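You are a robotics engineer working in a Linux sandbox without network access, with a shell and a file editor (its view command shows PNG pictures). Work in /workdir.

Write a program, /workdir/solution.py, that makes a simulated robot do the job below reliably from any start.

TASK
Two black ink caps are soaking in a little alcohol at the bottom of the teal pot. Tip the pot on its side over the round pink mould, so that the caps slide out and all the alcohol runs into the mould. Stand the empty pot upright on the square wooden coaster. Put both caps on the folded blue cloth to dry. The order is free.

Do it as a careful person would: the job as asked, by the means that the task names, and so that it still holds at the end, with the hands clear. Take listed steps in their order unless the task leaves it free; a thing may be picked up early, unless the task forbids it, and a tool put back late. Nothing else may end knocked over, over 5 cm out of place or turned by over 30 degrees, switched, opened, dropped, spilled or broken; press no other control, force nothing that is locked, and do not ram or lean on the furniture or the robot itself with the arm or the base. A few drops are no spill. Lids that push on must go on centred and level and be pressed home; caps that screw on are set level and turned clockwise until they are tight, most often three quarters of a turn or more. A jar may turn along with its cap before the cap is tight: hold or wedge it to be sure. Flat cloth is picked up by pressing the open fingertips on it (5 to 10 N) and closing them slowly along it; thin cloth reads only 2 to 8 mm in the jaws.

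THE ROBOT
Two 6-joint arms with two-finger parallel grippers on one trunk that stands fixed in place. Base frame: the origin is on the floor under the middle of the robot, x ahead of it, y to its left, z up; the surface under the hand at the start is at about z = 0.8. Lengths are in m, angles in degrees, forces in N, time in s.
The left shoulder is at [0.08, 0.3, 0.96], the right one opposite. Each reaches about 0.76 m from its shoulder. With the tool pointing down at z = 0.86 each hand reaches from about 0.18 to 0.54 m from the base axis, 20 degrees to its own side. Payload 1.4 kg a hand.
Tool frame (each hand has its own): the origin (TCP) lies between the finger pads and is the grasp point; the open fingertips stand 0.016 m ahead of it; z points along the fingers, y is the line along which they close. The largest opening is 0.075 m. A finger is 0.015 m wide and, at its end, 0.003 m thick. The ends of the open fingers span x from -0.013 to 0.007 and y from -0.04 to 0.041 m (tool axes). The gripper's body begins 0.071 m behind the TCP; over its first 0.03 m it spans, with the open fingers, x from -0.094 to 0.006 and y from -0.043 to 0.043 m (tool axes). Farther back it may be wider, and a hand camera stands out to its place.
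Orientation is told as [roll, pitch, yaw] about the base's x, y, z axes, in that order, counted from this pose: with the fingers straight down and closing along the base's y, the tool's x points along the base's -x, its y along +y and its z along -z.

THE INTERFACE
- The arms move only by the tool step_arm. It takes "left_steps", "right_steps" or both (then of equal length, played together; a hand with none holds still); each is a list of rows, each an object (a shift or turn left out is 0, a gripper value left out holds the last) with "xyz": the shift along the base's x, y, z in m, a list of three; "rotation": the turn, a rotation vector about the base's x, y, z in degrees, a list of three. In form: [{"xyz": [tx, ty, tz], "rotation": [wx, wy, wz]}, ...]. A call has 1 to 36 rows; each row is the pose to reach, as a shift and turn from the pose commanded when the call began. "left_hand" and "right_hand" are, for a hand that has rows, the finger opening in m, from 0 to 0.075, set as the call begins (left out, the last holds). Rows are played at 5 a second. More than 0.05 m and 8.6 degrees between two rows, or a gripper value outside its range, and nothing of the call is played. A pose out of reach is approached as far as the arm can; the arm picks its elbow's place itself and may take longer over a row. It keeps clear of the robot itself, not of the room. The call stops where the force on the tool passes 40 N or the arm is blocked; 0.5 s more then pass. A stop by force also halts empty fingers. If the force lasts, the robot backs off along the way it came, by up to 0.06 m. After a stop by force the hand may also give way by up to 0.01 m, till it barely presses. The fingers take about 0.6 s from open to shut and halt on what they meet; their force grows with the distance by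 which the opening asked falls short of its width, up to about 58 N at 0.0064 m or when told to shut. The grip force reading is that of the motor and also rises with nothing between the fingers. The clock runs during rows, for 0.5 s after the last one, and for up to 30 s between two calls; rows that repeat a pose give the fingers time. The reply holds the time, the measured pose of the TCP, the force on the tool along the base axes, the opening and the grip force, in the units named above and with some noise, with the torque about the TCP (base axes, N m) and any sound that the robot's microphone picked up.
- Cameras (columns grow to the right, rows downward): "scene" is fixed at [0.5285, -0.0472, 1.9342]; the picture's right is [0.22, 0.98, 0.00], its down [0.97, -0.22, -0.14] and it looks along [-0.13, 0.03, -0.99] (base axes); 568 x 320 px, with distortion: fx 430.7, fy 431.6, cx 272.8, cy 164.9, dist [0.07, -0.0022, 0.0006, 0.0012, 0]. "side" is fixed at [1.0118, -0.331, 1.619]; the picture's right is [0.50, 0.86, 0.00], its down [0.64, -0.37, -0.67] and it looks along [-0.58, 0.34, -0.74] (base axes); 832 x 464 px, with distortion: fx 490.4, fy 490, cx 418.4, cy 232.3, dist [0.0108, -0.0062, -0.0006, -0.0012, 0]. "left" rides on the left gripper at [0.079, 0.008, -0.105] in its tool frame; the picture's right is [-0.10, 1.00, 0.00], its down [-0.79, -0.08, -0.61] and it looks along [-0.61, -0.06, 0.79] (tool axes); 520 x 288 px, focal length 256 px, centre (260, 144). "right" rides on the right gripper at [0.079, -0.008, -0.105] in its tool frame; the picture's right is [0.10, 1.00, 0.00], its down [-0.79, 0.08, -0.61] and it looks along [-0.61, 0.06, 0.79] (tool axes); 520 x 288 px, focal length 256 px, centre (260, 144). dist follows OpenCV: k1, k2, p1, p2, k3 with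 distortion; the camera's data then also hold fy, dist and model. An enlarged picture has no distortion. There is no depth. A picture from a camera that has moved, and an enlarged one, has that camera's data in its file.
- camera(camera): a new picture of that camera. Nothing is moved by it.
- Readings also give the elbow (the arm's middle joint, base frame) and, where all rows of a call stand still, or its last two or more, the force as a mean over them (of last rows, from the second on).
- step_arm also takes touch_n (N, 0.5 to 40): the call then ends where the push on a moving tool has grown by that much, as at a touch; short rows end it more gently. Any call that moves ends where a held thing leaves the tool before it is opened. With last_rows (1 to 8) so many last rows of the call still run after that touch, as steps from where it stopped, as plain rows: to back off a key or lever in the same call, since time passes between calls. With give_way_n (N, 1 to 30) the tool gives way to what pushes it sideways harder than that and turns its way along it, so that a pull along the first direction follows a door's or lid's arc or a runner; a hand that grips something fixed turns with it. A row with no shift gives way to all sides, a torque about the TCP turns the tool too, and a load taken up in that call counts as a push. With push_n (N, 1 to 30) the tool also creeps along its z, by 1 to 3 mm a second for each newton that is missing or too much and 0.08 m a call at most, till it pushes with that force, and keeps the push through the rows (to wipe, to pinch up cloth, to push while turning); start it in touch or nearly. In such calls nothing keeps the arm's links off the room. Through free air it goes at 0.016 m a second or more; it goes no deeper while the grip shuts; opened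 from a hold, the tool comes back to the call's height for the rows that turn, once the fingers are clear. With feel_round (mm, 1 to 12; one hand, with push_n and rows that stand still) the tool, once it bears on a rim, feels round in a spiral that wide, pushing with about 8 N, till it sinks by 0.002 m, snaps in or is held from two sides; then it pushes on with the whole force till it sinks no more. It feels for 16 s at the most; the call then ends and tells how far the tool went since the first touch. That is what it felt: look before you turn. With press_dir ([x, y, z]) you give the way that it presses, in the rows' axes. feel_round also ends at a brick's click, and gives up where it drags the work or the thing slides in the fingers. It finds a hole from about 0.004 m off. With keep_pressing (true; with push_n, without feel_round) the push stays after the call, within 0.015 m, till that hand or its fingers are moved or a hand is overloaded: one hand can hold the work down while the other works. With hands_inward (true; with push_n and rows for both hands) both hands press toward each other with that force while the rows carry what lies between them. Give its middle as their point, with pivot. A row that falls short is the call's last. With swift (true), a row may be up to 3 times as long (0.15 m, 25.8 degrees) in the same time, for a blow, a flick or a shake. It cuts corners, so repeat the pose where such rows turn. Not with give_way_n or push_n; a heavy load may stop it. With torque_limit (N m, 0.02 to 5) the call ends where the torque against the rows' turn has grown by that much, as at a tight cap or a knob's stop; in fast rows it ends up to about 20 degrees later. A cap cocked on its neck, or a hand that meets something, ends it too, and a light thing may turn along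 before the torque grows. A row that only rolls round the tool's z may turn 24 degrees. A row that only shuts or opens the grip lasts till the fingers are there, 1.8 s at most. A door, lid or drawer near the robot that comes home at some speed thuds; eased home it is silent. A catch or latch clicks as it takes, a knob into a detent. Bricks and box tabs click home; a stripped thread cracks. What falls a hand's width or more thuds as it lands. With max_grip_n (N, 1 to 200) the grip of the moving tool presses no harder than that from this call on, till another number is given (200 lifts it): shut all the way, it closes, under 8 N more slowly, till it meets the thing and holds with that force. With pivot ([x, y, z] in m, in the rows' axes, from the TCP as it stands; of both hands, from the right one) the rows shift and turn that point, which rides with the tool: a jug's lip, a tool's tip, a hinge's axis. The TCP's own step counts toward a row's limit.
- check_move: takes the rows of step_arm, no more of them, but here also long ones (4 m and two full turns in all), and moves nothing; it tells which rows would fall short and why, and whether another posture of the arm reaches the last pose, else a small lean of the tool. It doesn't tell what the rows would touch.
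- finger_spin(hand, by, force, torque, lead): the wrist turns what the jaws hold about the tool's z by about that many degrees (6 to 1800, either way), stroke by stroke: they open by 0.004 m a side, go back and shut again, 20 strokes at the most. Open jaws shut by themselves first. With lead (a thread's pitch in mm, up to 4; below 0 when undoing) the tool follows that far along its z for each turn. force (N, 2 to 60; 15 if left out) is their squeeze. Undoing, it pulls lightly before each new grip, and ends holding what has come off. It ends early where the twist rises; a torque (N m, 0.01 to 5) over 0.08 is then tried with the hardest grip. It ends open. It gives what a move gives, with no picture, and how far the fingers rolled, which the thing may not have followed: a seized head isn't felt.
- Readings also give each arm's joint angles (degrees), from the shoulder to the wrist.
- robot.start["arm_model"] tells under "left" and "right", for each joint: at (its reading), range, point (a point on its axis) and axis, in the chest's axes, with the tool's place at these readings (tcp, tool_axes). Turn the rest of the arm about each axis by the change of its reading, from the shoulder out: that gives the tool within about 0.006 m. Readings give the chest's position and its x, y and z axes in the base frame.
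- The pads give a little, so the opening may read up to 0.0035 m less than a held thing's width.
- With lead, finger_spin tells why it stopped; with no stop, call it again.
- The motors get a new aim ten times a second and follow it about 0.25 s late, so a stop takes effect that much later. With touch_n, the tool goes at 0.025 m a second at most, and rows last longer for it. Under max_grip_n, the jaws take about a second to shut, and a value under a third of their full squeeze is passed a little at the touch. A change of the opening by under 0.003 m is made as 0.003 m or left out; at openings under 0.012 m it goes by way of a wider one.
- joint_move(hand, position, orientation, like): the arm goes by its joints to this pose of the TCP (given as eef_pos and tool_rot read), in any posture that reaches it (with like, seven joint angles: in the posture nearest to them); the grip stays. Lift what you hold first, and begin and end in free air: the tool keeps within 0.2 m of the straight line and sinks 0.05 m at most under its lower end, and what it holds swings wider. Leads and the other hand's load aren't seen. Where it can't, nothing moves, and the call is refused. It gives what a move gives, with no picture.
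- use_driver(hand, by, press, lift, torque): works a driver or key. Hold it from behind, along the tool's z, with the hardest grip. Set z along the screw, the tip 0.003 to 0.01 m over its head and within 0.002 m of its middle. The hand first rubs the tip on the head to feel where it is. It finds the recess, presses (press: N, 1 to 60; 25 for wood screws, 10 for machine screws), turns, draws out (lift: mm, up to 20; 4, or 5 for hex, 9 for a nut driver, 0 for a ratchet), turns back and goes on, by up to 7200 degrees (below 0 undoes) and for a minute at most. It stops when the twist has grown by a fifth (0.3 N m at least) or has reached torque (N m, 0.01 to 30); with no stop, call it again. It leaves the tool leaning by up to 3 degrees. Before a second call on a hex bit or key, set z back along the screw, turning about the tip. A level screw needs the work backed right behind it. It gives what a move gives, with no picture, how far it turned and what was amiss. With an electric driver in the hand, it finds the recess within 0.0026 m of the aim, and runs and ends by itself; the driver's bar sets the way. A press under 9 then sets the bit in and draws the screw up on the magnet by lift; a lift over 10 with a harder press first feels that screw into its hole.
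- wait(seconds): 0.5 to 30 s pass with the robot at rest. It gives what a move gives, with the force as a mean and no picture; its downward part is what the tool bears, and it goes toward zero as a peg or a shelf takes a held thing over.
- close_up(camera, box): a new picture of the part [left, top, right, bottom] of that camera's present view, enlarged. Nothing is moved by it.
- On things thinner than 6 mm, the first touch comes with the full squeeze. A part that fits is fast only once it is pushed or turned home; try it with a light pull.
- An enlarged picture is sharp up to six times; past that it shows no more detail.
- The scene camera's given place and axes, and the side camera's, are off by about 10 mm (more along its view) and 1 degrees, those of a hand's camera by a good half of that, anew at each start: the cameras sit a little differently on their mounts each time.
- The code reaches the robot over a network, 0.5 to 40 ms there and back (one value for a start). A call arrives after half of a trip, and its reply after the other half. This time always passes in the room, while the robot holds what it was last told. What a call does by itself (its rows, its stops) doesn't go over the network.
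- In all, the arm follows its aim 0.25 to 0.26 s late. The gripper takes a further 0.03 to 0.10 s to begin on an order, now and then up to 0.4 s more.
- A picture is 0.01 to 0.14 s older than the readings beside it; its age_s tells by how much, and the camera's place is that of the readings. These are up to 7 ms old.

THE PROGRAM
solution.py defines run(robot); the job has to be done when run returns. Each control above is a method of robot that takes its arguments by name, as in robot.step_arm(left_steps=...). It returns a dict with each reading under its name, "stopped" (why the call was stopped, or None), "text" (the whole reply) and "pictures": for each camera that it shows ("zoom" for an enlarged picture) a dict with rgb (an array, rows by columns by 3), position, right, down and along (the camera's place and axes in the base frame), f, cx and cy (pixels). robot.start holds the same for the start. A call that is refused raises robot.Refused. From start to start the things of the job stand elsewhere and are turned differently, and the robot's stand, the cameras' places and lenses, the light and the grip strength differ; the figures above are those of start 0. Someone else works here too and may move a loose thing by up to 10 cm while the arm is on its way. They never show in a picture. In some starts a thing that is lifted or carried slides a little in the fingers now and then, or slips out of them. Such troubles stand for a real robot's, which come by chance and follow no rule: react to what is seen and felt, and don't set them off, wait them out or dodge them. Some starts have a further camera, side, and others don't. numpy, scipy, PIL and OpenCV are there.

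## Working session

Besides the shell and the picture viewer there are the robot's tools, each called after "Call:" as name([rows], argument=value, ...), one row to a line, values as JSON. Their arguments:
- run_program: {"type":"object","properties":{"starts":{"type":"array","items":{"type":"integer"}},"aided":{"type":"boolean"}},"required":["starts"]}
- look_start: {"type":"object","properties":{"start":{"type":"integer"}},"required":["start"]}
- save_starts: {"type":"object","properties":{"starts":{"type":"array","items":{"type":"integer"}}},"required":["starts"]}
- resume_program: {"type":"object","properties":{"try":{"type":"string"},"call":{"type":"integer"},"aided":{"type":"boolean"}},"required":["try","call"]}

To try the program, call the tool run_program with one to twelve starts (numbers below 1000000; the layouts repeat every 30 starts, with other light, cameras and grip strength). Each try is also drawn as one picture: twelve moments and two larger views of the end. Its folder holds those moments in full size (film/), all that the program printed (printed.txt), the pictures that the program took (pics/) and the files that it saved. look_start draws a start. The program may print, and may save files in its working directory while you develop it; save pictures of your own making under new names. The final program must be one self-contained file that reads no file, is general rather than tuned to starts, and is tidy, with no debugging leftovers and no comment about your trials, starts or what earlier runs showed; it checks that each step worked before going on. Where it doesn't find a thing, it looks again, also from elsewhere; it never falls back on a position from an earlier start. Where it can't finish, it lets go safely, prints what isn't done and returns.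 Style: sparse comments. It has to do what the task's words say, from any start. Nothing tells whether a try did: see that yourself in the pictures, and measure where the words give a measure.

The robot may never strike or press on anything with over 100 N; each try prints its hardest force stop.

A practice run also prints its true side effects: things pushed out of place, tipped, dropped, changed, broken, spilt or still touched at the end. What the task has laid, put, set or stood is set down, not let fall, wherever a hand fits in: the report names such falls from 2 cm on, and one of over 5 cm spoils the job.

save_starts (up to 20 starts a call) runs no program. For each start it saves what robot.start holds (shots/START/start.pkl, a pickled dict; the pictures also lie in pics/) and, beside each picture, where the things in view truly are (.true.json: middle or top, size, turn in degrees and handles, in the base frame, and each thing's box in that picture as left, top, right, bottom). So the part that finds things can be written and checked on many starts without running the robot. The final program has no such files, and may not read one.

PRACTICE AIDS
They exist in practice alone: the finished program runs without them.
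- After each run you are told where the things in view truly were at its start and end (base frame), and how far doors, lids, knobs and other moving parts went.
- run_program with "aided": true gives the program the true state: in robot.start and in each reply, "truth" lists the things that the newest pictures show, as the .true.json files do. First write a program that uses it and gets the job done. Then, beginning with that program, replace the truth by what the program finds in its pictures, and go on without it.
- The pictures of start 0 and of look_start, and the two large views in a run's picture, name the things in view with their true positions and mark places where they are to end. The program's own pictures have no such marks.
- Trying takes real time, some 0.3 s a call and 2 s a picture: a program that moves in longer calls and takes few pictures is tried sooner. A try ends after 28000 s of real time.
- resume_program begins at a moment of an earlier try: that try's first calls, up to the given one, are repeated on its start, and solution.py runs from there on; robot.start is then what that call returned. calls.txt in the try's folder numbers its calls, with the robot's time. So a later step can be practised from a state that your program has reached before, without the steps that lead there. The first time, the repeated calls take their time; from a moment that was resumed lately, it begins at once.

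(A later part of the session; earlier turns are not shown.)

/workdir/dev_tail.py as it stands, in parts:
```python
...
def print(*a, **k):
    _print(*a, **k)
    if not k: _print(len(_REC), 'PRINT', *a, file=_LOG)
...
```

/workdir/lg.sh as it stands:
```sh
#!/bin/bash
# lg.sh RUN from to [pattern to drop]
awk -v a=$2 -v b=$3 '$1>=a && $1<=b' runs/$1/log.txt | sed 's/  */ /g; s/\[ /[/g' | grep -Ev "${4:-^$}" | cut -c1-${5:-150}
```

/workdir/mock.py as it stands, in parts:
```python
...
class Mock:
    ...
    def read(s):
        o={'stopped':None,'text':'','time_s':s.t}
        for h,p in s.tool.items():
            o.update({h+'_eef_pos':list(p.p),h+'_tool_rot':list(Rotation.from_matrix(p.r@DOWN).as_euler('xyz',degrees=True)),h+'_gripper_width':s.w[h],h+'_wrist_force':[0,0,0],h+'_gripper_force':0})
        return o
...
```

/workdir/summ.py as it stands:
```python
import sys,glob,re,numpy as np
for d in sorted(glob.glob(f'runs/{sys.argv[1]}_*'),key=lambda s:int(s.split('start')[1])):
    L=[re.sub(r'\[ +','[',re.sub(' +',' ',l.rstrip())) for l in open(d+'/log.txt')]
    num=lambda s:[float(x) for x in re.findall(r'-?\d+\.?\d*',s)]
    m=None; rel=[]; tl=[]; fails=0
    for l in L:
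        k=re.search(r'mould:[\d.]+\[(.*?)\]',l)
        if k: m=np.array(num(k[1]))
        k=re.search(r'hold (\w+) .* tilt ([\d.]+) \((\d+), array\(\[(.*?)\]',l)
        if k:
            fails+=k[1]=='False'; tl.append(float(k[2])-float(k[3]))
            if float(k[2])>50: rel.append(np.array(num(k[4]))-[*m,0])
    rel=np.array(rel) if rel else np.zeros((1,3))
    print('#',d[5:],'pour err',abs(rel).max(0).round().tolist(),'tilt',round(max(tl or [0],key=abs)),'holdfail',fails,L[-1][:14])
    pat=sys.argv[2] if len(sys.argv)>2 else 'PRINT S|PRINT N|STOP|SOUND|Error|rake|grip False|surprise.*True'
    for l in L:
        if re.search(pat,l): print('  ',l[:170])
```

Call:
run_program(starts=[12,13,14,15,16,17,18,19,20], aided=true)

```text
start 12: the program ran to its end; ended at 537 s after 288 calls; force stops 0; side effects: none; picture: runs/012_start12/film.png
truly, at the start (base frame, m): tool pot middle [0.53, -0.05, 0.837], turned -90.0 degrees; coaster mould middle [0.556, 0.093, 0.807], turned -8.0 degrees; wooden coaster middle [0.52, -0.182, 0.806], turned -86.0 degrees; ink bottle cap middle [0.53, -0.063, 0.821], turned -90.0 degrees; folded cleaning cloth middle [0.477, 0.307, 0.81], turned 162.0 degrees; ink bottle cap middle [0.53, -0.037, 0.821], turned -90.0 degrees; ink bottle cap middle [0.665, -0.346, 0.873], turned -86.0 degrees; white ink bottle middle [0.665, -0.346, 0.843], turned -86.0 degrees; ink bottle cap middle [0.661, -0.401, 0.873], turned -71.0 degrees; mixing cup middle [0.665, 0.37, 0.833], turned -94.0 degrees; teal ink bottle middle [0.661, -0.401, 0.843], turned -71.0 degrees; ink bottle cap middle [0.661, -0.458, 0.873], turned -70.0 degrees; blue ink bottle middle [0.661, -0.458, 0.843], turned -70.0 degrees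; mixing cup middle [0.675, 0.455, 0.833], turned -108.0 degrees; ink bottle cap middle [0.663, -0.519, 0.873], turned -89.0 degrees; purple ink bottle middle [0.663, -0.519, 0.843], turned -89.0 degrees
truly, at the end (base frame, m): tool pot middle [0.524, -0.179, 0.849], turned -103.0 degrees; coaster mould middle [0.554, 0.092, 0.807], turned -10.0 degrees; wooden coaster middle [0.52, -0.182, 0.806], turned -86.0 degrees; ink bottle cap middle [0.479, 0.264, 0.829], turned 20.0 degrees; folded cleaning cloth middle [0.476, 0.308, 0.81], turned 162.0 degrees; ink bottle cap middle [0.464, 0.33, 0.829], turned -124.0 degrees; ink bottle cap middle [0.661, -0.458, 0.873], turned -70.0 degrees; mixing cup middle [0.665, 0.37, 0.833], turned -94.0 degrees; ink bottle cap middle [0.661, -0.401, 0.873], turned -71.0 degrees; mixing cup middle [0.675, 0.455, 0.833], turned -108.0 degrees; ink bottle cap middle [0.663, -0.519, 0.873], turned -89.0 degrees; blue ink bottle middle [0.661, -0.458, 0.843], turned -70.0 degrees; teal ink bottle middle [0.661, -0.401, 0.843], turned -71.0 degrees; ink bottle cap middle [0.665, -0.346, 0.873], turned -86.0 degrees; ink bottle cap middle [0.662, -0.576, 0.873], turned -106.0 degrees; purple ink bottle middle [0.663, -0.519, 0.843], turned -89.0 degrees
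truly, parts that move: drive socket turns from 0 (shut) to 360 (open) degrees: 0 at the start, 0 to 0 on the way, 0 at the end; turner switch turns from -12 (shut) to 12 (open) degrees: -12 at the start, -12 to -12 on the way, -12 at the end
Setback: the cap is not where it was.
Setback: the cap is not where it was.
Done.

start 13: the program ran to its end; ended at 393 s after 228 calls; force stops 0; side effects: none; picture: runs/012_start13/film.png
truly, at the start (base frame, m): tool pot middle [0.53, -0.1, 0.837], turned -90.0 degrees; coaster mould middle [0.526, 0.003, 0.807], turned 90.0 degrees; wooden coaster middle [0.505, -0.306, 0.806], turned -37.0 degrees; ink bottle cap middle [0.53, -0.113, 0.821], turned -90.0 degrees; folded cleaning cloth middle [0.444, 0.228, 0.81], turned -113.0 degrees; ink bottle cap middle [0.53, -0.087, 0.821], turned -90.0 degrees; mixing cup middle [0.665, 0.32, 0.833], turned -94.0 degrees; ink bottle cap middle [0.665, -0.396, 0.873], turned -86.0 degrees; white ink bottle middle [0.665, -0.396, 0.843], turned -86.0 degrees; ink bottle cap middle [0.661, -0.451, 0.873], turned -71.0 degrees; mixing cup middle [0.675, 0.405, 0.833], turned -108.0 degrees; teal ink bottle middle [0.661, -0.451, 0.843], turned -71.0 degrees; ink bottle cap middle [0.661, -0.508, 0.873], turned -70.0 degrees; blue ink bottle middle [0.661, -0.508, 0.843], turned -70.0 degrees; red ink bottle middle [0.747, -0.423, 0.843], turned -89.0 degrees; ink bottle cap middle [0.663, -0.569, 0.873], turned -89.0 degrees
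truly, at the end (base frame, m): tool pot middle [0.513, -0.305, 0.849], turned -116.0 degrees; coaster mould middle [0.526, 0.003, 0.807], turned 90.0 degrees; wooden coaster middle [0.505, -0.306, 0.806], turned -37.0 degrees; ink bottle cap middle [0.432, 0.246, 0.829], turned -121.0 degrees; folded cleaning cloth middle [0.444, 0.228, 0.81], turned -113.0 degrees; ink bottle cap middle [0.459, 0.194, 0.829], turned -84.0 degrees; ink bottle cap middle [0.661, -0.451, 0.873], turned -71.0 degrees; ink bottle cap middle [0.661, -0.508, 0.873], turned -70.0 degrees; ink bottle cap middle [0.665, -0.396, 0.873], turned -86.0 degrees; teal ink bottle middle [0.661, -0.451, 0.843], turned -71.0 degrees; blue ink bottle middle [0.661, -0.508, 0.843], turned -70.0 degrees; white ink bottle middle [0.665, -0.396, 0.843], turned -86.0 degrees; ink bottle cap middle [0.663, -0.569, 0.873], turned -89.0 degrees; mixing cup middle [0.675, 0.405, 0.833], turned -108.0 degrees; purple ink bottle middle [0.663, -0.569, 0.843], turned -89.0 degrees; mixing cup middle [0.665, 0.32, 0.833], turned -94.0 degrees
truly, parts that move: drive socket turns from 0 (shut) to 360 (open) degrees: 0 at the start, 0 to 0 on the way, 0 at the end; turner switch turns from -12 (shut) to 12 (open) degrees: -12 at the start, -12 to -12 on the way, -12 at the end
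Done.

start 14: the program ran to its end; ended at 370 s after 216 calls; force stops 0; side effects: none; picture: runs/012_start14/film.png
truly, at the start (base frame, m): tool pot middle [0.48, -0.05, 0.837], turned -90.0 degrees; coaster mould middle [0.46, 0.089, 0.807], turned -178.0 degrees; wooden coaster middle [0.48, -0.283, 0.806], turned 81.0 degrees; folded cleaning cloth middle [0.433, 0.317, 0.81], turned -67.0 degrees; ink bottle cap middle [0.48, -0.037, 0.821], turned -90.0 degrees; ink bottle cap middle [0.615, -0.346, 0.873], turned -86.0 degrees; white ink bottle middle [0.615, -0.346, 0.843], turned -86.0 degrees; ink bottle cap middle [0.611, -0.401, 0.873], turned -71.0 degrees; mixing cup middle [0.615, 0.37, 0.833], turned -94.0 degrees; teal ink bottle middle [0.611, -0.401, 0.843], turned -71.0 degrees; ink bottle cap middle [0.611, -0.458, 0.873], turned -70.0 degrees; blue ink bottle middle [0.611, -0.458, 0.843], turned -70.0 degrees; mixing cup middle [0.625, 0.455, 0.833], turned -108.0 degrees; ink bottle cap middle [0.613, -0.519, 0.873], turned -89.0 degrees; red ink bottle middle [0.697, -0.373, 0.843], turned -89.0 degrees; purple ink bottle middle [0.613, -0.519, 0.843], turned -89.0 degrees
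truly, at the end (base frame, m): tool pot middle [0.485, -0.28, 0.849], turned -110.0 degrees; coaster mould middle [0.46, 0.089, 0.807], turned -178.0 degrees; wooden coaster middle [0.48, -0.283, 0.806], turned 81.0 degrees; ink bottle cap middle [0.444, 0.28, 0.829], turned -99.0 degrees; folded cleaning cloth middle [0.433, 0.317, 0.81], turned -67.0 degrees; ink bottle cap middle [0.435, 0.339, 0.829], turned 95.0 degrees; ink bottle cap middle [0.611, -0.458, 0.873], turned -70.0 degrees; ink bottle cap middle [0.611, -0.401, 0.873], turned -71.0 degrees; ink bottle cap middle [0.613, -0.519, 0.873], turned -89.0 degrees; blue ink bottle middle [0.611, -0.458, 0.843], turned -70.0 degrees; ink bottle cap middle [0.615, -0.346, 0.873], turned -86.0 degrees; teal ink bottle middle [0.611, -0.401, 0.843], turned -71.0 degrees; purple ink bottle middle [0.613, -0.519, 0.843], turned -89.0 degrees; ink bottle cap middle [0.612, -0.576, 0.873], turned -106.0 degrees; white ink bottle middle [0.615, -0.346, 0.843], turned -86.0 degrees; pink ink bottle middle [0.612, -0.576, 0.843], turned -106.0 degrees
truly, parts that move: drive socket turns from 0 (shut) to 360 (open) degrees: 0 at the start, 0 to 0 on the way, 0 at the end; turner switch turns from -12 (shut) to 12 (open) degrees: -12 at the start, -12 to -12 on the way, -12 at the end
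Done.

start 15: the program ran to its end; ended at 541 s after 304 calls; force stops 0; side effects: none; picture: runs/012_start15/film.png
truly, at the start (base frame, m): tool pot middle [0.53, -0.05, 0.837], turned -90.0 degrees; coaster mould middle [0.433, 0.079, 0.807], turned 86.0 degrees; wooden coaster middle [0.495, -0.264, 0.806], turned 165.0 degrees; folded cleaning cloth middle [0.429, 0.283, 0.81], turned -90.0 degrees; ink bottle cap middle [0.53, -0.037, 0.821], turned -90.0 degrees; ink bottle cap middle [0.665, -0.346, 0.873], turned -86.0 degrees; white ink bottle middle [0.665, -0.346, 0.843], turned -86.0 degrees; mixing cup middle [0.665, 0.37, 0.833], turned -94.0 degrees; ink bottle cap middle [0.661, -0.401, 0.873], turned -71.0 degrees; teal ink bottle middle [0.661, -0.401, 0.843], turned -71.0 degrees; ink bottle cap middle [0.661, -0.458, 0.873], turned -70.0 degrees; blue ink bottle middle [0.661, -0.458, 0.843], turned -70.0 degrees; mixing cup middle [0.675, 0.455, 0.833], turned -108.0 degrees; ink bottle cap middle [0.663, -0.519, 0.873], turned -89.0 degrees; purple ink bottle middle [0.663, -0.519, 0.843], turned -89.0 degrees; red ink bottle middle [0.747, -0.373, 0.843], turned -89.0 degrees
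truly, at the end (base frame, m): tool pot middle [0.5, -0.264, 0.849], turned -98.0 degrees; coaster mould middle [0.433, 0.078, 0.807], turned 86.0 degrees; wooden coaster middle [0.495, -0.264, 0.806], turned 165.0 degrees; ink bottle cap middle [0.432, 0.252, 0.829], turned -79.0 degrees; folded cleaning cloth middle [0.429, 0.283, 0.81], turned -90.0 degrees; ink bottle cap middle [0.439, 0.311, 0.829], turned 94.0 degrees; ink bottle cap middle [0.661, -0.458, 0.873], turned -70.0 degrees; ink bottle cap middle [0.661, -0.401, 0.873], turned -71.0 degrees; ink bottle cap middle [0.663, -0.519, 0.873], turned -89.0 degrees; blue ink bottle middle [0.661, -0.458, 0.843], turned -70.0 degrees; teal ink bottle middle [0.661, -0.401, 0.843], turned -71.0 degrees; ink bottle cap middle [0.665, -0.346, 0.873], turned -86.0 degrees; mixing cup middle [0.665, 0.37, 0.833], turned -94.0 degrees; mixing cup middle [0.675, 0.455, 0.833], turned -108.0 degrees; ink bottle cap middle [0.662, -0.576, 0.873], turned -106.0 degrees; purple ink bottle middle [0.663, -0.519, 0.843], turned -89.0 degrees
truly, parts that move: drive socket turns from 0 (shut) to 360 (open) degrees: 0 at the start, 0 to 0 on the way, 0 at the end; turner switch turns from -12 (shut) to 12 (open) degrees: -12 at the start, -12 to -12 on the way, -12 at the end
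Setback: something slipped out of the right hand.
Setback: something slipped out of the right hand.
Setback: something is in the hand's way.
Done.

start 16: the program ran to its end; ended at 375 s after 219 calls; force stops 0; side effects: none; picture: runs/012_start16/film.png
truly, at the start (base frame, m): tool pot middle [0.43, 0.0, 0.837], turned -90.0 degrees; coaster mould middle [0.42, 0.144, 0.807], turned -104.0 degrees; wooden coaster middle [0.386, -0.186, 0.806], turned -163.0 degrees; folded cleaning cloth middle [0.355, 0.366, 0.81], turned -13.0 degrees; ink bottle cap middle [0.43, 0.013, 0.821], turned -90.0 degrees; ink bottle cap middle [0.565, -0.296, 0.873], turned -86.0 degrees; ink bottle cap middle [0.561, -0.351, 0.873], turned -71.0 degrees; white ink bottle middle [0.565, -0.296, 0.843], turned -86.0 degrees; teal ink bottle middle [0.561, -0.351, 0.843], turned -71.0 degrees; ink bottle cap middle [0.561, -0.408, 0.873], turned -70.0 degrees; blue ink bottle middle [0.561, -0.408, 0.843], turned -70.0 degrees; mixing cup middle [0.565, 0.42, 0.833], turned -94.0 degrees; ink bottle cap middle [0.563, -0.469, 0.873], turned -89.0 degrees; purple ink bottle middle [0.563, -0.469, 0.843], turned -89.0 degrees; red ink bottle middle [0.647, -0.323, 0.843], turned -89.0 degrees; ink bottle cap middle [0.646, -0.379, 0.873], turned -69.0 degrees
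truly, at the end (base frame, m): tool pot middle [0.395, -0.188, 0.849], turned -74.0 degrees; coaster mould middle [0.421, 0.143, 0.807], turned -104.0 degrees; wooden coaster middle [0.386, -0.186, 0.806], turned -163.0 degrees; ink bottle cap middle [0.372, 0.333, 0.829], turned -88.0 degrees; folded cleaning cloth middle [0.355, 0.366, 0.81], turned -13.0 degrees; ink bottle cap middle [0.36, 0.397, 0.829], turned -155.0 degrees; ink bottle cap middle [0.561, -0.408, 0.873], turned -70.0 degrees; ink bottle cap middle [0.563, -0.469, 0.873], turned -89.0 degrees; ink bottle cap middle [0.562, -0.526, 0.873], turned -106.0 degrees; ink bottle cap middle [0.561, -0.351, 0.873], turned -71.0 degrees; blue ink bottle middle [0.561, -0.408, 0.843], turned -70.0 degrees; purple ink bottle middle [0.563, -0.469, 0.843], turned -89.0 degrees; mixing cup middle [0.565, 0.42, 0.833], turned -94.0 degrees; pink ink bottle middle [0.562, -0.526, 0.843], turned -106.0 degrees; teal ink bottle middle [0.561, -0.351, 0.843], turned -71.0 degrees; mixing cup middle [0.575, 0.505, 0.833], turned -108.0 degrees
truly, parts that move: drive socket turns from 0 (shut) to 360 (open) degrees: 0 at the start, 0 to 0 on the way, 0 at the end; turner switch turns from -12 (shut) to 12 (open) degrees: -12 at the start, -12 to -12 on the way, -12 at the end
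Done.

start 17: the program ran to its end; ended at 358 s after 214 calls; force stops 0; side effects: none; picture: runs/012_start17/film.png
truly, at the start (base frame, m): tool pot middle [0.43, -0.1, 0.837], turned -90.0 degrees; coaster mould middle [0.465, 0.012, 0.807], turned 14.0 degrees; wooden coaster middle [0.374, -0.249, 0.806], turned -78.0 degrees; ink bottle cap middle [0.43, -0.113, 0.821], turned -90.0 degrees; folded cleaning cloth middle [0.345, 0.249, 0.81], turned -170.0 degrees; ink bottle cap middle [0.43, -0.087, 0.821], turned -90.0 degrees; mixing cup middle [0.565, 0.32, 0.833], turned -94.0 degrees; ink bottle cap middle [0.565, -0.396, 0.873], turned -86.0 degrees; white ink bottle middle [0.565, -0.396, 0.843], turned -86.0 degrees; mixing cup middle [0.575, 0.405, 0.833], turned -108.0 degrees; ink bottle cap middle [0.561, -0.451, 0.873], turned -71.0 degrees; teal ink bottle middle [0.561, -0.451, 0.843], turned -71.0 degrees; ink bottle cap middle [0.561, -0.508, 0.873], turned -70.0 degrees; blue ink bottle middle [0.561, -0.508, 0.843], turned -70.0 degrees; red ink bottle middle [0.647, -0.423, 0.843], turned -89.0 degrees; ink bottle cap middle [0.646, -0.479, 0.873], turned -69.0 degrees
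truly, at the end (base frame, m): tool pot middle [0.377, -0.249, 0.849], turned -60.0 degrees; coaster mould middle [0.465, 0.012, 0.807], turned 14.0 degrees; wooden coaster middle [0.374, -0.249, 0.806], turned -78.0 degrees; ink bottle cap middle [0.355, 0.224, 0.829], turned -145.0 degrees; folded cleaning cloth middle [0.345, 0.249, 0.81], turned -170.0 degrees; ink bottle cap middle [0.33, 0.272, 0.829], turned 160.0 degrees; ink bottle cap middle [0.561, -0.451, 0.873], turned -71.0 degrees; ink bottle cap middle [0.561, -0.508, 0.873], turned -70.0 degrees; ink bottle cap middle [0.565, -0.396, 0.873], turned -86.0 degrees; teal ink bottle middle [0.561, -0.451, 0.843], turned -71.0 degrees; blue ink bottle middle [0.561, -0.508, 0.843], turned -70.0 degrees; ink bottle cap middle [0.563, -0.569, 0.873], turned -89.0 degrees; white ink bottle middle [0.565, -0.396, 0.843], turned -86.0 degrees; mixing cup middle [0.575, 0.405, 0.833], turned -108.0 degrees; purple ink bottle middle [0.563, -0.569, 0.843], turned -89.0 degrees; ink bottle cap middle [0.562, -0.626, 0.873], turned -106.0 degrees
truly, parts that move: drive socket turns from 0 (shut) to 360 (open) degrees: 0 at the start, 0 to 0 on the way, 0 at the end; turner switch turns from -12 (shut) to 12 (open) degrees: -12 at the start, -12 to -12 on the way, -12 at the end
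Done.

start 18: the program ran to its end; ended at 371 s after 220 calls; force stops 0; side effects: none; picture: runs/012_start18/film.png
truly, at the start (base frame, m): tool pot middle [0.53, -0.05, 0.837], turned -90.0 degrees; coaster mould middle [0.498, 0.069, 0.807], turned 153.0 degrees; wooden coaster middle [0.486, -0.153, 0.806], turned -174.0 degrees; folded cleaning cloth middle [0.441, 0.356, 0.81], turned -23.0 degrees; ink bottle cap middle [0.53, -0.037, 0.821], turned -90.0 degrees; ink bottle cap middle [0.665, -0.346, 0.873], turned -86.0 degrees; white ink bottle middle [0.665, -0.346, 0.843], turned -86.0 degrees; mixing cup middle [0.665, 0.37, 0.833], turned -94.0 degrees; ink bottle cap middle [0.661, -0.401, 0.873], turned -71.0 degrees; teal ink bottle middle [0.661, -0.401, 0.843], turned -71.0 degrees; ink bottle cap middle [0.661, -0.458, 0.873], turned -70.0 degrees; blue ink bottle middle [0.661, -0.458, 0.843], turned -70.0 degrees; mixing cup middle [0.675, 0.455, 0.833], turned -108.0 degrees; ink bottle cap middle [0.663, -0.519, 0.873], turned -89.0 degrees; purple ink bottle middle [0.663, -0.519, 0.843], turned -89.0 degrees; red ink bottle middle [0.747, -0.373, 0.843], turned -89.0 degrees
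truly, at the end (base frame, m): tool pot middle [0.487, -0.151, 0.849], turned -98.0 degrees; coaster mould middle [0.498, 0.069, 0.807], turned 153.0 degrees; wooden coaster middle [0.486, -0.153, 0.806], turned -174.0 degrees; ink bottle cap middle [0.444, 0.325, 0.829], turned 92.0 degrees; folded cleaning cloth middle [0.442, 0.357, 0.81], turned -23.0 degrees; ink bottle cap middle [0.453, 0.378, 0.829], turned 61.0 degrees; mixing cup middle [0.665, 0.37, 0.833], turned -94.0 degrees; mixing cup middle [0.675, 0.455, 0.833], turned -108.0 degrees; ink bottle cap middle [0.661, -0.458, 0.873], turned -70.0 degrees; ink bottle cap middle [0.661, -0.401, 0.873], turned -71.0 degrees; ink bottle cap middle [0.663, -0.519, 0.873], turned -89.0 degrees; blue ink bottle middle [0.661, -0.458, 0.843], turned -70.0 degrees; teal ink bottle middle [0.661, -0.401, 0.843], turned -71.0 degrees; ink bottle cap middle [0.665, -0.346, 0.873], turned -86.0 degrees; ink bottle cap middle [0.662, -0.576, 0.873], turned -106.0 degrees; purple ink bottle middle [0.663, -0.519, 0.843], turned -89.0 degrees
truly, parts that move: drive socket turns from 0 (shut) to 360 (open) degrees: 0 at the start, 0 to 0 on the way, 0 at the end; turner switch turns from -12 (shut) to 12 (open) degrees: -12 at the start, -12 to -12 on the way, -12 at the end
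Done.

start 19: the program ran to its end; ended at 445 s after 253 calls; force stops 0; side effects: none; picture: runs/012_start19/film.png
truly, at the start (base frame, m): tool pot middle [0.48, 0.0, 0.837], turned -90.0 degrees; coaster mould middle [0.489, 0.12, 0.807], turned 25.0 degrees; wooden coaster middle [0.457, -0.126, 0.806], turned -54.0 degrees; ink bottle cap middle [0.48, -0.013, 0.821], turned -90.0 degrees; folded cleaning cloth middle [0.424, 0.326, 0.81], turned 149.0 degrees; ink bottle cap middle [0.48, 0.013, 0.821], turned -90.0 degrees; ink bottle cap middle [0.615, -0.296, 0.873], turned -86.0 degrees; ink bottle cap middle [0.611, -0.351, 0.873], turned -71.0 degrees; white ink bottle middle [0.615, -0.296, 0.843], turned -86.0 degrees; teal ink bottle middle [0.611, -0.351, 0.843], turned -71.0 degrees; ink bottle cap middle [0.611, -0.408, 0.873], turned -70.0 degrees; blue ink bottle middle [0.611, -0.408, 0.843], turned -70.0 degrees; mixing cup middle [0.615, 0.42, 0.833], turned -94.0 degrees; ink bottle cap middle [0.613, -0.469, 0.873], turned -89.0 degrees; purple ink bottle middle [0.613, -0.469, 0.843], turned -89.0 degrees; red ink bottle middle [0.697, -0.323, 0.843], turned -89.0 degrees
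truly, at the end (base frame, m): tool pot middle [0.457, -0.123, 0.849], turned -104.0 degrees; coaster mould middle [0.488, 0.12, 0.807], turned 25.0 degrees; wooden coaster middle [0.457, -0.126, 0.806], turned -54.0 degrees; ink bottle cap middle [0.411, 0.348, 0.829], turned -65.0 degrees; folded cleaning cloth middle [0.424, 0.326, 0.81], turned 149.0 degrees; ink bottle cap middle [0.433, 0.294, 0.829], turned 12.0 degrees; ink bottle cap middle [0.611, -0.408, 0.873], turned -70.0 degrees; ink bottle cap middle [0.613, -0.469, 0.873], turned -89.0 degrees; ink bottle cap middle [0.612, -0.526, 0.873], turned -106.0 degrees; ink bottle cap middle [0.611, -0.351, 0.873], turned -71.0 degrees; mixing cup middle [0.615, 0.42, 0.833], turned -94.0 degrees; blue ink bottle middle [0.611, -0.408, 0.843], turned -70.0 degrees; purple ink bottle middle [0.613, -0.469, 0.843], turned -89.0 degrees; pink ink bottle middle [0.612, -0.526, 0.843], turned -106.0 degrees; teal ink bottle middle [0.611, -0.351, 0.843], turned -71.0 degrees; mixing cup middle [0.625, 0.505, 0.833], turned -108.0 degrees
truly, parts that move: drive socket turns from 0 (shut) to 360 (open) degrees: 0 at the start, 0 to 0 on the way, 0 at the end; turner switch turns from -12 (shut) to 12 (open) degrees: -12 at the start, -12 to -12 on the way, -12 at the end
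Setback: something is in the hand's way.
Done.

start 20: the program ran to its end; ended at 359 s after 211 calls; force stops 0; side effects: none; picture: runs/012_start20/film.png
truly, at the start (base frame, m): tool pot middle [0.48, -0.05, 0.837], turned -90.0 degrees; coaster mould middle [0.513, 0.081, 0.807], turned 3.0 degrees; wooden coaster middle [0.476, -0.178, 0.806], turned -132.0 degrees; ink bottle cap middle [0.48, -0.063, 0.821], turned -90.0 degrees; folded cleaning cloth middle [0.413, 0.332, 0.81], turned 137.0 degrees; ink bottle cap middle [0.48, -0.037, 0.821], turned -90.0 degrees; ink bottle cap middle [0.615, -0.346, 0.873], turned -86.0 degrees; white ink bottle middle [0.615, -0.346, 0.843], turned -86.0 degrees; ink bottle cap middle [0.611, -0.401, 0.873], turned -71.0 degrees; mixing cup middle [0.615, 0.37, 0.833], turned -94.0 degrees; teal ink bottle middle [0.611, -0.401, 0.843], turned -71.0 degrees; ink bottle cap middle [0.611, -0.458, 0.873], turned -70.0 degrees; blue ink bottle middle [0.611, -0.458, 0.843], turned -70.0 degrees; mixing cup middle [0.625, 0.455, 0.833], turned -108.0 degrees; ink bottle cap middle [0.613, -0.519, 0.873], turned -89.0 degrees; purple ink bottle middle [0.613, -0.519, 0.843], turned -89.0 degrees
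truly, at the end (base frame, m): tool pot middle [0.482, -0.174, 0.849], turned -105.0 degrees; coaster mould middle [0.513, 0.081, 0.807], turned 3.0 degrees; wooden coaster middle [0.476, -0.178, 0.806], turned -132.0 degrees; ink bottle cap middle [0.399, 0.35, 0.829], turned 14.0 degrees; folded cleaning cloth middle [0.413, 0.332, 0.81], turned 137.0 degrees; ink bottle cap middle [0.424, 0.295, 0.829], turned -163.0 degrees; ink bottle cap middle [0.611, -0.458, 0.873], turned -70.0 degrees; ink bottle cap middle [0.611, -0.401, 0.873], turned -71.0 degrees; ink bottle cap middle [0.613, -0.519, 0.873], turned -89.0 degrees; blue ink bottle middle [0.611, -0.458, 0.843], turned -70.0 degrees; teal ink bottle middle [0.611, -0.401, 0.843], turned -71.0 degrees; ink bottle cap middle [0.615, -0.346, 0.873], turned -86.0 degrees; ink bottle cap middle [0.612, -0.576, 0.873], turned -106.0 degrees; purple ink bottle middle [0.613, -0.519, 0.843], turned -89.0 degrees; white ink bottle middle [0.615, -0.346, 0.843], turned -86.0 degrees; pink ink bottle middle [0.612, -0.576, 0.843], turned -106.0 degrees
truly, parts that move: drive socket turns from 0 (shut) to 360 (open) degrees: 0 at the start, 0 to 0 on the way, 0 at the end; turner switch turns from -12 (shut) to 12 (open) degrees: -12 at the start, -12 to -12 on the way, -12 at the end
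Done.
```

```bash
cd /workdir && python3 summ.py 012 'PRINT S|PRINT N|STOP|SOUND|Error|rake|grip False|grip True [123]'; python3 - <<'E'
import re
L=open('/workdir/runs/012_start15/log.txt').read().split('\n')
idx=[i for i,l in enumerate(L) if 'slipped' in l]
for i in idx:
    for l in L[i-14:i+8]: print(re.sub(r'\[ +','[',re.sub(' +',' ',l))[:165])
    print('...')
E
```

```text
# 012_start12 pour err [2.0, 6.0, 5.0] tilt 2 holdfail 0 288 cpu 84.737
   98 SOUND heard: thud
   170 grip True 35.7 14.1
   202 PRINT Setback: the cap is not where it was.
   219 PRINT Setback: the cap is not where it was.
   261 grip True 10.8 10.7
# 012_start13 pour err [5.0, 3.0, 3.0] tilt 4 holdfail 0 228 cpu 50.315
   157 grip True 20.6 15.4
   201 grip True 21.2 8.7
# 012_start14 pour err [1.0, 2.0, 2.0] tilt 2 holdfail 0 216 cpu 55.414
   147 grip True 21.6 13.6
   189 grip True 20.2 14.7
# 012_start15 pour err [5.0, 3.0, 7.0] tilt 4 holdfail 0 304 cpu 78.269
   53 STOPPED stopped in row 3 (right hand): the held thing left the tool; the commanded pose is now the measured one
   53 PRINT Setback: something slipped out of the right hand.
   85 STOPPED stopped in row 6 (right hand): the held thing left the tool; the commanded pose is now the measured one
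   85 PRINT Setback: something slipped out of the right hand.
   208 grip True 21.3 8.6
   250 PRINT Setback: something is in the hand's way.
   277 grip True 36.0 14.3
# 012_start16 pour err [2.0, 2.0, 2.0] tilt 2 holdfail 0 219 cpu 50.855
   149 grip True 21.6 13.6
   192 grip True 20.4 10.6
# 012_start17 pour err [3.0, 2.0, 3.0] tilt -2 holdfail 0 214 cpu 53.231
   143 grip True 20.7 13.8
   186 grip True 21.6 8.4
# 012_start18 pour err [3.0, 2.0, 3.0] tilt 2 holdfail 0 220 cpu 52.202
   149 grip True 21.8 9.9
   193 grip True 21.7 10.4
# 012_start19 pour err [1.0, 5.0, 4.0] tilt 2 holdfail 0 253 cpu 64.469
   155 grip True 21.5 8.1
   194 PRINT Setback: something is in the hand's way.
   226 grip True 33.7 9.2
# 012_start20 pour err [3.0, 1.0, 3.0] tilt 2 holdfail 0 211 cpu 51.072
   142 grip True 20.6 13.2
   183 grip True 22.9 12.6
44 look right pot:0.72[-0.8 -1. ]
45 mv r 1 [493.3 -70. 858.9] err [-0.6 -0.2 -1.1] 0.1 q [28 25 128 -36 0 0] w 74.9 F [-2.0, -2.0, 1.5]
46 mv r 1 [506.1 -63.8 859.5] err [0.8 -0.1 0.9] 0.4 q [28 27 124 -35 0 0] w 74.9 F [-2.7, -2.5, 0.0]
47 mv r 1 [517.9 -56.8 859.3] err [0.7 0.5 1. ] 0.4 q [28 30 121 -34 0 0] w 74.9 F [-4.0, -2.5, 1.5]
48 mv r 1 [529.6 -51.2 857.7] err [0.4 -0.3 -0.3] 0.5 q [28 32 117 -31 0 0] w 74.9 F [-3.2, -1.5, 1.4]
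49 mv r 6 [529.6 -51.2 857.8] err [-0. 0. 0.1] 0.1 q [28 32 117 -31 0 0] w 67.5 F [-2.9, -2.2, 1.1]
49 grip True 67.5 33.5
50 hold True p [1.2 -0.9 56.4] r [-0.8 3. -0.3] tilt 2.7 (0, array([-1.3, -0.4, 1.9]), [0.8, 0.875])
50 == pour 94.4
50 plan [[0.0, 135.0, -25.0], [42.0, 145.0, -25.0], [72.0, 145.0, -11.25], [93.0, 146.25, -8.75], [115.0, 155.0, 0.0], [127.0, 155.0, 0.0]] 25.4
50 == carry 94.4
51 mv r 1 [524.3 -52.9 862. ] err [-7.2 -3.5 -24.3] 3.2 q [28 30 112 -19 -1 0] w 67.5 F [0.0, -1.5, -5.2]
52 mv r 1 [527. -51.2 877. ] err [-4.5 -1.8 -9.4] 1.9 q [28 29 112 -18 -1 0] w 67.5 F [-0.5, -0.8, -5.5]
53 STOPPED stopped in row 3 (right hand): the held thing left the tool; the commanded pose is now the measured one
53 PRINT Setback: something slipped out of the right hand.
53 == recover
54 == let_go 102.9
55 mv r 6 [541. -45.9 906. ] err [-0. -0.2 0. ] 0.0 q [28 27 111 -21 -1 -1] w 74.9 F [0.5, 0.0, -0.6]
56 mv r 1 [522.8 -54.7 908.3] err [-0.4 0.3 -6.1] 0.8 q [28 23 115 -21 -1 -1] w 74.9 F [4.9, 1.5, -1.7]
57 mv r 1 [507.6 -63.5 926.2] err [2.2 0.5 3.5] 0.5 q [28 18 120 -21 -1 -1] w 74.9 F [4.0, 1.8, -0.9]
58 mv r 1 [488.3 -73.3 932.1] err [0.7 -0.1 1. ] 0.3 q [28 13 124 -21 -1 -1] w 74.9 F [3.6, 2.6, -0.8]
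59 mv r 6 [488.2 -73.3 931.9] err [-0.1 0. -0.2] 0.0 q [28 13 124 -21 -1 -1] w 74.9 F [3.9, 1.9, 0.1]
...
76 mv r 1 [508.5 -64. 860.6] err [0.6 0.3 0.5] 0.1 q [28 27 124 -34 0 0] w 74.9 F [-4.0, -2.1, -0.3]
77 mv r 1 [519.9 -58.3 860.1] err [0.3 -0.3 1. ] 0.1 q [28 30 120 -33 0 0] w 74.9 F [-3.6, -2.0, 1.1]
78 mv r 1 [531.2 -52.3 858.2] err [-0.2 -0.5 0.2] 0.2 q [28 32 117 -32 0 0] w 74.9 F [-3.4, -2.3, 1.1]
79 mv r 6 [531.3 -52.3 858.3] err [0.1 -0. 0.1] 0.1 q [28 32 117 -32 0 0] w 67.2 F [-2.8, -2.0, 1.1]
79 grip True 67.2 33.2
80 hold True p [2.7 -0.8 56.5] r [-0.5 3.5 -0.3] tilt 3.7 (0, array([-1.5, -1.2, 1.1]), [0.8, 0.875])
80 == pour 149.1
80 plan [[0.0, 135.0, -25.0], [42.0, 145.0, -25.0], [72.0, 146.25, -10.0], [93.0, 151.25, -3.75], [115.0, 155.0, 0.0], [127.0, 155.0, 0.0]] 26.5
80 == carry 149.1
81 mv r 1 [528.5 -53.6 862.9] err [-5.8 -3.4 -23.7] 3.0 q [28 31 111 -18 0 0] w 67.2 F [0.1, -0.3, -5.0]
82 mv r 1 [530.1 -50.9 877.3] err [-4.2 -0.7 -9.2] 2.2 q [28 29 110 -17 0 -1] w 67.2 F [-1.3, -0.9, -5.1]
83 mv r 1 [534.3 -49.1 888.6] err [-0. 1.1 2.1] 0.3 q [28 28 110 -18 0 -1] w 67.2 F [3.5, 0.5, -2.7]
84 mv r 1 [511.9 -14. 899.5] err [1.2 0.6 13. ] 2.8 q [25 29 107 -13 28 -15] w 67.2 F [-5.4, -2.0, -2.3]
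85 STOPPED stopped in row 6 (right hand): the held thing left the tool; the commanded pose is now the measured one
85 PRINT Setback: something slipped out of the right hand.
85 == recover
86 == let_go 161.6
87 mv r 6 [502.7 13. 907.7] err [0.1 -0.2 0. ] 0.0 q [25 34 95 0 45 -33] w 74.9 F [-0.9, -0.6, -0.5]
88 mv r 1 [500.5 -5. 911.1] err [2.2 1.5 -5. ] 0.4 q [23 32 97 2 46 -34] w 74.9 F [4.8, 2.6, -1.4]
89 mv r 1 [494.5 -27.1 924.7] err [0.8 -1.1 0.3] 0.2 q [20 28 99 5 48 -37] w 74.9 F [4.0, 1.6, -1.1]
90 mv r 1 [488.3 -45.3 933.1] err [-0.9 0.2 0.3] 0.2 q [18 25 101 8 50 -39] w 74.9 F [3.3, 1.9, -1.5]
91 mv r 6 [488.3 -45.3 933.1] err [0. 0. 0.] 0.0 q [18 25 101 8 50 -39] w 74.9 F [3.2, 1.6, -1.6]
...
```

```bash
cd /workdir && python3 - <<'E'
import pickle
st,R=pickle.load(open('/workdir/runs/012_start15/rec.pkl','rb'))
for i in (50,52,53,54,83,84,85,86,92):
    t=[t for t in R[i-1][2].get('truth') or [] if t['name']=='tool pot']
    print(i,t and (t[0]['centre'],t[0]['tilt']))
E
F='== cap|PRINT|grip|caps |hover|STOP|SOUND|pick|quality'
grep -E "$F" runs/012_start12/log.txt | sed 's/  */ /g; s/\[ /[/g' | cut -c1-200 | tail -42
```

```text
50 ([0.53, -0.05, 0.837], 0)
52 ([0.526, -0.051, 0.855], 5)
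53 ([0.532, -0.052, 0.837], 0)
54 ([0.532, -0.052, 0.837], 0)
83 ([0.532, -0.049, 0.866], 4)
84 ([0.51, -0.012, 0.877], 3)
85 ([0.501, -0.001, 0.837], 0)
86 ([0.501, -0.001, 0.837], 0)
92 ([0.501, -0.001, 0.837], 0)
154 caps [0.5 0.1] ['[524, 82, 814, 100, 103] true 105 d [-12.5 8.8 0.6]', '[537, 110, 814, 98, 105] true 105 d [-14. 9.3 0.6]'] of [[0.536, 0.073, 0.813], [0.551, 0.101, 0.813]]
154 == cap take 260.6
154 pick cost 17.3 room 3.2 open 0.034 [-14. 61. 54. 57. -47. 58.] zrow [-0.69, -0.26, -0.67]
154 pick cost 8.3 room 4.7 open 0.047 [-22. 56. 57. 54. 10. -36.] zrow [-0.29, 0.0, -0.96]
157 quality 0.88 [535, 113, 814, 96, 105] true 105 d [-16.5 12.3 0.6]
157 hover [535, 113, 814, 96, 105] true 105 d [-16.5 12.3 0.6]
157 pick cost 8.9 room 5.0 open 0.047 [-22. 55. 58. 54. 11. -39.] zrow [-0.29, 0.0, -0.96]
170 grip True 35.7 14.1
170 == cap lay 286.7
194 quality 0.84 [441, 340, 829, 138, 105] true 105 d [-23.3 9.7 0.1]
194 caps cloth ['[441, 340, 829, 138, 105] true 105 d [-23.3 9.7 0.1]'] of [[0.536, 0.073, 0.813], [0.464, 0.33, 0.829]]
198 quality 0.81 [546, 69, 814, 104, 105] true 105 d [9.9 -4.3 0.6]
198 caps mould ['[546, 69, 814, 104, 105] true 105 d [9.9 -4.3 0.6]'] of [[0.536, 0.073, 0.813], [0.464, 0.33, 0.829]]
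198 == cap take 339.6
198 pick cost 12.9 room 4.6 open 0.024 [-16. 47. 80. 26. -37. 50.] zrow [-0.69, 0.0, -0.72]
202 quality 0.77 [522, 87, 814, 102, 105] true 105 d [-13.6 13.7 0.6]
202 PRINT Setback: the cap is not where it was.
215 quality 0.68 [537, 70, 814, 100, 105] true 105 d [1.4 -2.7 0.6]
215 caps mould ['[537, 70, 814, 100, 105] true 105 d [1.4 -2.7 0.6]'] of [[0.536, 0.073, 0.813], [0.464, 0.33, 0.829]]
215 == cap take 376.1
215 pick cost 10.6 room 5.9 open 0.024 [-17. 59. 55. 63. -10. -107.] zrow [0.17, 0.0, -0.98]
219 quality 0.91 [523, 81, 814, 102, 105] true 105 d [-12.6 8.3 0.6]
219 PRINT Setback: the cap is not where it was.
234 quality 0.06 [540, 64, 814, 320, 105] true 105 d [4. -8.9 0.6]
234 caps mould [] of [[0.536, 0.073, 0.813], [0.464, 0.33, 0.829]]
238 quality 0.85 [442, 341, 826, 138, 105] true 105 d [-21.7 11. -2.9]
238 caps cloth ['[442, 341, 826, 138, 105] true 105 d [-21.7 11. -2.9]'] of [[0.536, 0.073, 0.813], [0.464, 0.33, 0.829]]
242 quality 0.85 [522, 82, 814, 100, 105] true 105 d [-14.4 9. 0.6]
242 caps [0.5 0.1] ['[522, 82, 814, 100, 105] true 105 d [-14.4 9. 0.6]'] of [[0.536, 0.073, 0.813], [0.464, 0.33, 0.829]]
246 quality 0.85 [523, 81, 814, 102, 105] true 105 d [-13.4 8. 0.6]
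246 caps [0.5 0.1] ['[523, 81, 814, 102, 105] true 105 d [-13.4 8. 0.6]'] of [[0.536, 0.073, 0.813], [0.464, 0.33, 0.829]]
246 == cap take 458.9
246 pick cost 10.1 room 5.6 open 0.024 [-16. 53. 65. 59. -10. -107.] zrow [0.17, 0.0, -0.98]
249 quality 0.9 [523, 82, 814, 102, 105] true 105 d [-12.9 9. 0.6]
249 hover [523, 82, 814, 102, 105] true 105 d [-12.9 9. 0.6]
249 pick cost 10.0 room 5.6 open 0.024 [-16. 53. 65. 59. -10. -106.] zrow [0.17, 0.0, -0.98]
261 grip True 10.8 10.7
261 == cap lay 486.0
284 quality 0.84 [442, 340, 830, 136, 105] true 105 d [-21.7 10.1 0.6]
284 quality 0.85 [460, 275, 830, 100, 105] true 105 d [-19.2 11.1 0.6]
284 caps cloth ['[442, 340, 830, 136, 105] true 105 d [-21.7 10.1 0.6]', '[460, 275, 830, 100, 105] true 105 d [-19.2 11.1 0.6]'] of [[0.479, 0.264, 0.829], [0.464, 0.33, 0.829]]
288 PRINT Done.
```

```bash
cd /workdir && ./lg.sh 012_start15 234 250 'look|qual' 170; ./lg.sh 012_start15 262 277 'look|qual| mv ' 170; echo; ./lg.sh 012_start19 178 194 'look|qual' 170; ./lg.sh 012_start19 205 227 'look|qual| mv ' 170
```

```text
234 mv l 12 [424.7 100.6 922. ] err [0.7 -0.8 3.3] 1.1 q [-32 39 66 74 -2 47] w 74.5 F [0.0, 0.0, 2.0]
236 mv l 12 [408.4 71.9 917.4] err [-0.3 -2.2 -1.3] 1.1 q [-29 39 66 73 1 -48] w 74.5 F [1.7, -0.7, 1.3]
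237 caps mould ['[438, 40, 815, 334, 89] true 78 d [-2.3 0.8 -3.4]'] of [[0.44, 0.039, 0.818], [0.439, 0.311, 0.829]]
237 == cap take 410.6
237 pick cost 13.1 room 4.0 open 0.047 [-37. 47. 73. 61. -8. 98.] zrow [-0.14, 0.0, -0.99]
238 mv l 17 [442.8 48.3 877.1] err [1.4 4.8 3.8] 1.4 q [-36 43 67 70 -8 98] w 74.5 F [-1.6, 2.0, 0.0]
239 mv l 1 [441.2 45.8 869.6] err [-0.3 2.2 -3.7] 0.7 q [-36 46 65 71 -8 99] w 74.5 F [-4.9, 3.8, -1.4]
240 mv l 1 [441. 43. 870.6] err [-0.4 -0.5 -2.7] 0.4 q [-37 46 65 71 -8 99] w 74.5 F [-2.3, 1.8, -0.5]
241 hover [435, 40, 815, 328, 89] true 78 d [-5.3 1.3 -3.4]
241 pick cost 15.7 room 3.2 open 0.047 [-37. 46. 74. 61. -8. 104.] zrow [-0.14, 0.0, -0.99]
242 mv l 6 [440.9 43.2 870.8] err [-0.2 -0.6 0.8] 0.0 q [-37 46 65 71 -8 99] w 47.3 F [-3.7, 2.8, -0.8]
243 mv l 1 [440.3 41.7 864. ] err [0.7 -0.9 -0. ] 0.6 q [-37 46 66 69 -8 99] w 47.3 F [2.2, -1.4, -0.6]
244 mv l 1 [438.9 41.6 856.5] err [0.6 -0.5 -0.7] 0.3 q [-37 46 68 68 -8 102] w 47.3 F [3.6, -3.5, 1.1]
245 mv l 1 [435.8 41.3 847.1] err [-1.1 -0.2 -3.3] 0.5 q [-37 46 70 66 -8 103] w 47.3 F [4.4, -2.1, 0.1]
246 mv l 1 [435.2 41.4 842. ] err [-0.4 0.4 -1.7] 0.3 q [-37 45 72 65 -8 104] w 47.3 F [3.3, -1.9, -0.3]
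247 mv l 1 [435.8 40.6 839.7] err [1.1 -0.2 2.3] 0.3 q [-37 46 72 64 -8 104] w 47.3 F [4.3, -2.7, 0.0]
248 mv l 1 [434.8 39.6 837.1] err [0.5 -0.7 4.2] 0.4 q [-37 45 73 63 -8 104] w 47.3 F [2.6, -0.6, 0.0]
249 mv l 1 [433.8 39.4 831.4] err [-0. -0.3 3. ] 0.5 q [-37 46 74 62 -8 104] w 47.3 F [-0.3, 1.6, 1.5]
250 mv l 1 [433.2 39.4 837.2] err [-2.2 1.2 -3.7] 0.5 q [-37 46 73 64 -8 104] w 47.3 F [-2.8, 2.8, -0.5]
250 PRINT Setback: something is in the hand's way.
250 == recover
264 caps mould ['[438, 40, 814, 336, 95] true 78 d [-1.9 1.3 -4.4]'] of [[0.44, 0.039, 0.818], [0.439, 0.311, 0.829]]
264 == cap take 468.3
264 pick cost 15.6 room 3.4 open 0.047 [-43. 50. 70. 64. 35. -97.] zrow [-0.57, 0.0, -0.82]
266 hover [441, 45, 814, 348, 95] true 78 d [1.1 6.3 -4.4]
266 pick cost 29.8 room 3.2 open 0.047 [-43. 50. 70. 64. 35. -97.] zrow [-0.57, 0.0, -0.82]
277 grip True 36.0 14.3
277 == cap lay 492.3

178 caps cloth ['[405, 349, 830, 196, 103] true 105 d [-5.8 0.9 0.6]'] of [[0.411, 0.348, 0.829], [0.458, 0.105, 0.814]]
179 mv l 13 [481.5 143.3 921.4] err [1.4 1.5 2.7] 0.8 q [-24 49 48 82 -2 55] w 75.1 F [-4.4, 1.6, -1.2]
181 mv l 13 [466. 108.8 919.2] err [-0.1 -3. 0.5] 1.1 q [-21 49 49 81 1 -50] w 75.1 F [-6.2, 1.8, 0.0]
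182 caps mould ['[452, 107, 814, 110, 105] true 106 d [-6.4 2.2 -0.4]'] of [[0.411, 0.348, 0.829], [0.458, 0.105, 0.814]]
182 == cap take 306.1
182 pick cost 17.2 room 3.9 open 0.034 [-18. 50. 69. 61. -33. 55.] zrow [-0.44, -0.32, -0.84]
183 mv l 13 [467.1 134.8 874.1] err [0.8 1.9 2.1] 0.7 q [-14 48 62 72 -33 58] w 75.1 F [-11.5, 1.5, -1.2]
184 hover [452, 110, 814, 114, 105] true 106 d [-6.4 5.2 -0.4]
184 pick cost 16.8 room 4.2 open 0.034 [-17. 48. 72. 58. -33. 52.] zrow [-0.44, -0.32, -0.84]
185 mv l 6 [466.9 134.2 874.3] err [-0.3 -0.1 -0.7] 0.0 q [-14 48 63 71 -33 58] w 35.2 F [-3.8, 0.2, 0.0]
186 mv l 1 [467.4 132.2 867. ] err [2.1 1.3 -0.4] 0.4 q [-15 48 64 69 -33 57] w 35.2 F [1.5, -0.7, 0.7]
187 mv l 1 [465.2 127.8 861. ] err [1.4 0.2 0.4] 0.2 q [-15 48 65 68 -33 56] w 35.2 F [1.1, -0.1, 1.1]
188 mv l 1 [458.9 125. 844.5] err [-3.3 0.7 -9.2] 0.8 q [-16 48 70 64 -33 54] w 35.2 F [2.2, -0.1, -0.5]
189 mv l 1 [460.7 121.5 845.7] err [-0. 0.5 -1.1] 0.6 q [-16 48 69 63 -33 53] w 35.2 F [5.0, -0.4, -1.1]
190 mv l 1 [462.1 117.2 845.3] err [2.1 -1.5 3.5] 0.4 q [-17 48 69 62 -33 52] w 35.2 F [4.9, -0.9, -0.4]
191 mv l 1 [459.1 116.1 839.6] err [-0.1 0.1 1.7] 0.2 q [-17 48 71 61 -33 52] w 35.2 F [3.2, -1.0, 0.0]
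192 mv l 1 [459. 113.4 835.6] err [0.5 0.2 1.6] 0.6 q [-17 48 72 59 -33 52] w 35.2 F [1.6, 0.1, 1.0]
193 mv l 1 [459.1 110.2 834.2] err [1.3 -0.4 4.2] 0.5 q [-17 48 72 59 -33 51] w 35.2 F [-1.2, 0.5, 1.6]
194 mv l 1 [460.5 109.6 842.6] err [-2.3 1. -2.8] 0.3 q [-17 48 70 61 -33 51] w 35.2 F [-5.8, 0.7, -0.5]
194 PRINT Setback: something is in the hand's way.
194 == recover
207 caps cloth ['[406, 349, 830, 196, 105] true 105 d [-4.9 1.3 0.6]'] of [[0.411, 0.348, 0.829], [0.458, 0.105, 0.814]]
211 caps mould ['[452, 107, 814, 112, 105] true 106 d [-6.3 1.8 -0.4]'] of [[0.411, 0.348, 0.829], [0.458, 0.105, 0.814]]
211 == cap take 373.3
211 pick cost 25.8 room 3.2 open 0.047 [-20. 37. 91. 37. -7. -35.] zrow [-0.14, -0.24, -0.96]
216 hover [452, 106, 814, 112, 105] true 106 d [-5.8 0.8 -0.4]
216 pick cost 23.7 room 3.9 open 0.047 [-20. 37. 91. 37. -7. -35.] zrow [-0.14, -0.24, -0.96]
226 grip True 33.7 9.2
226 == cap lay 399.0
```

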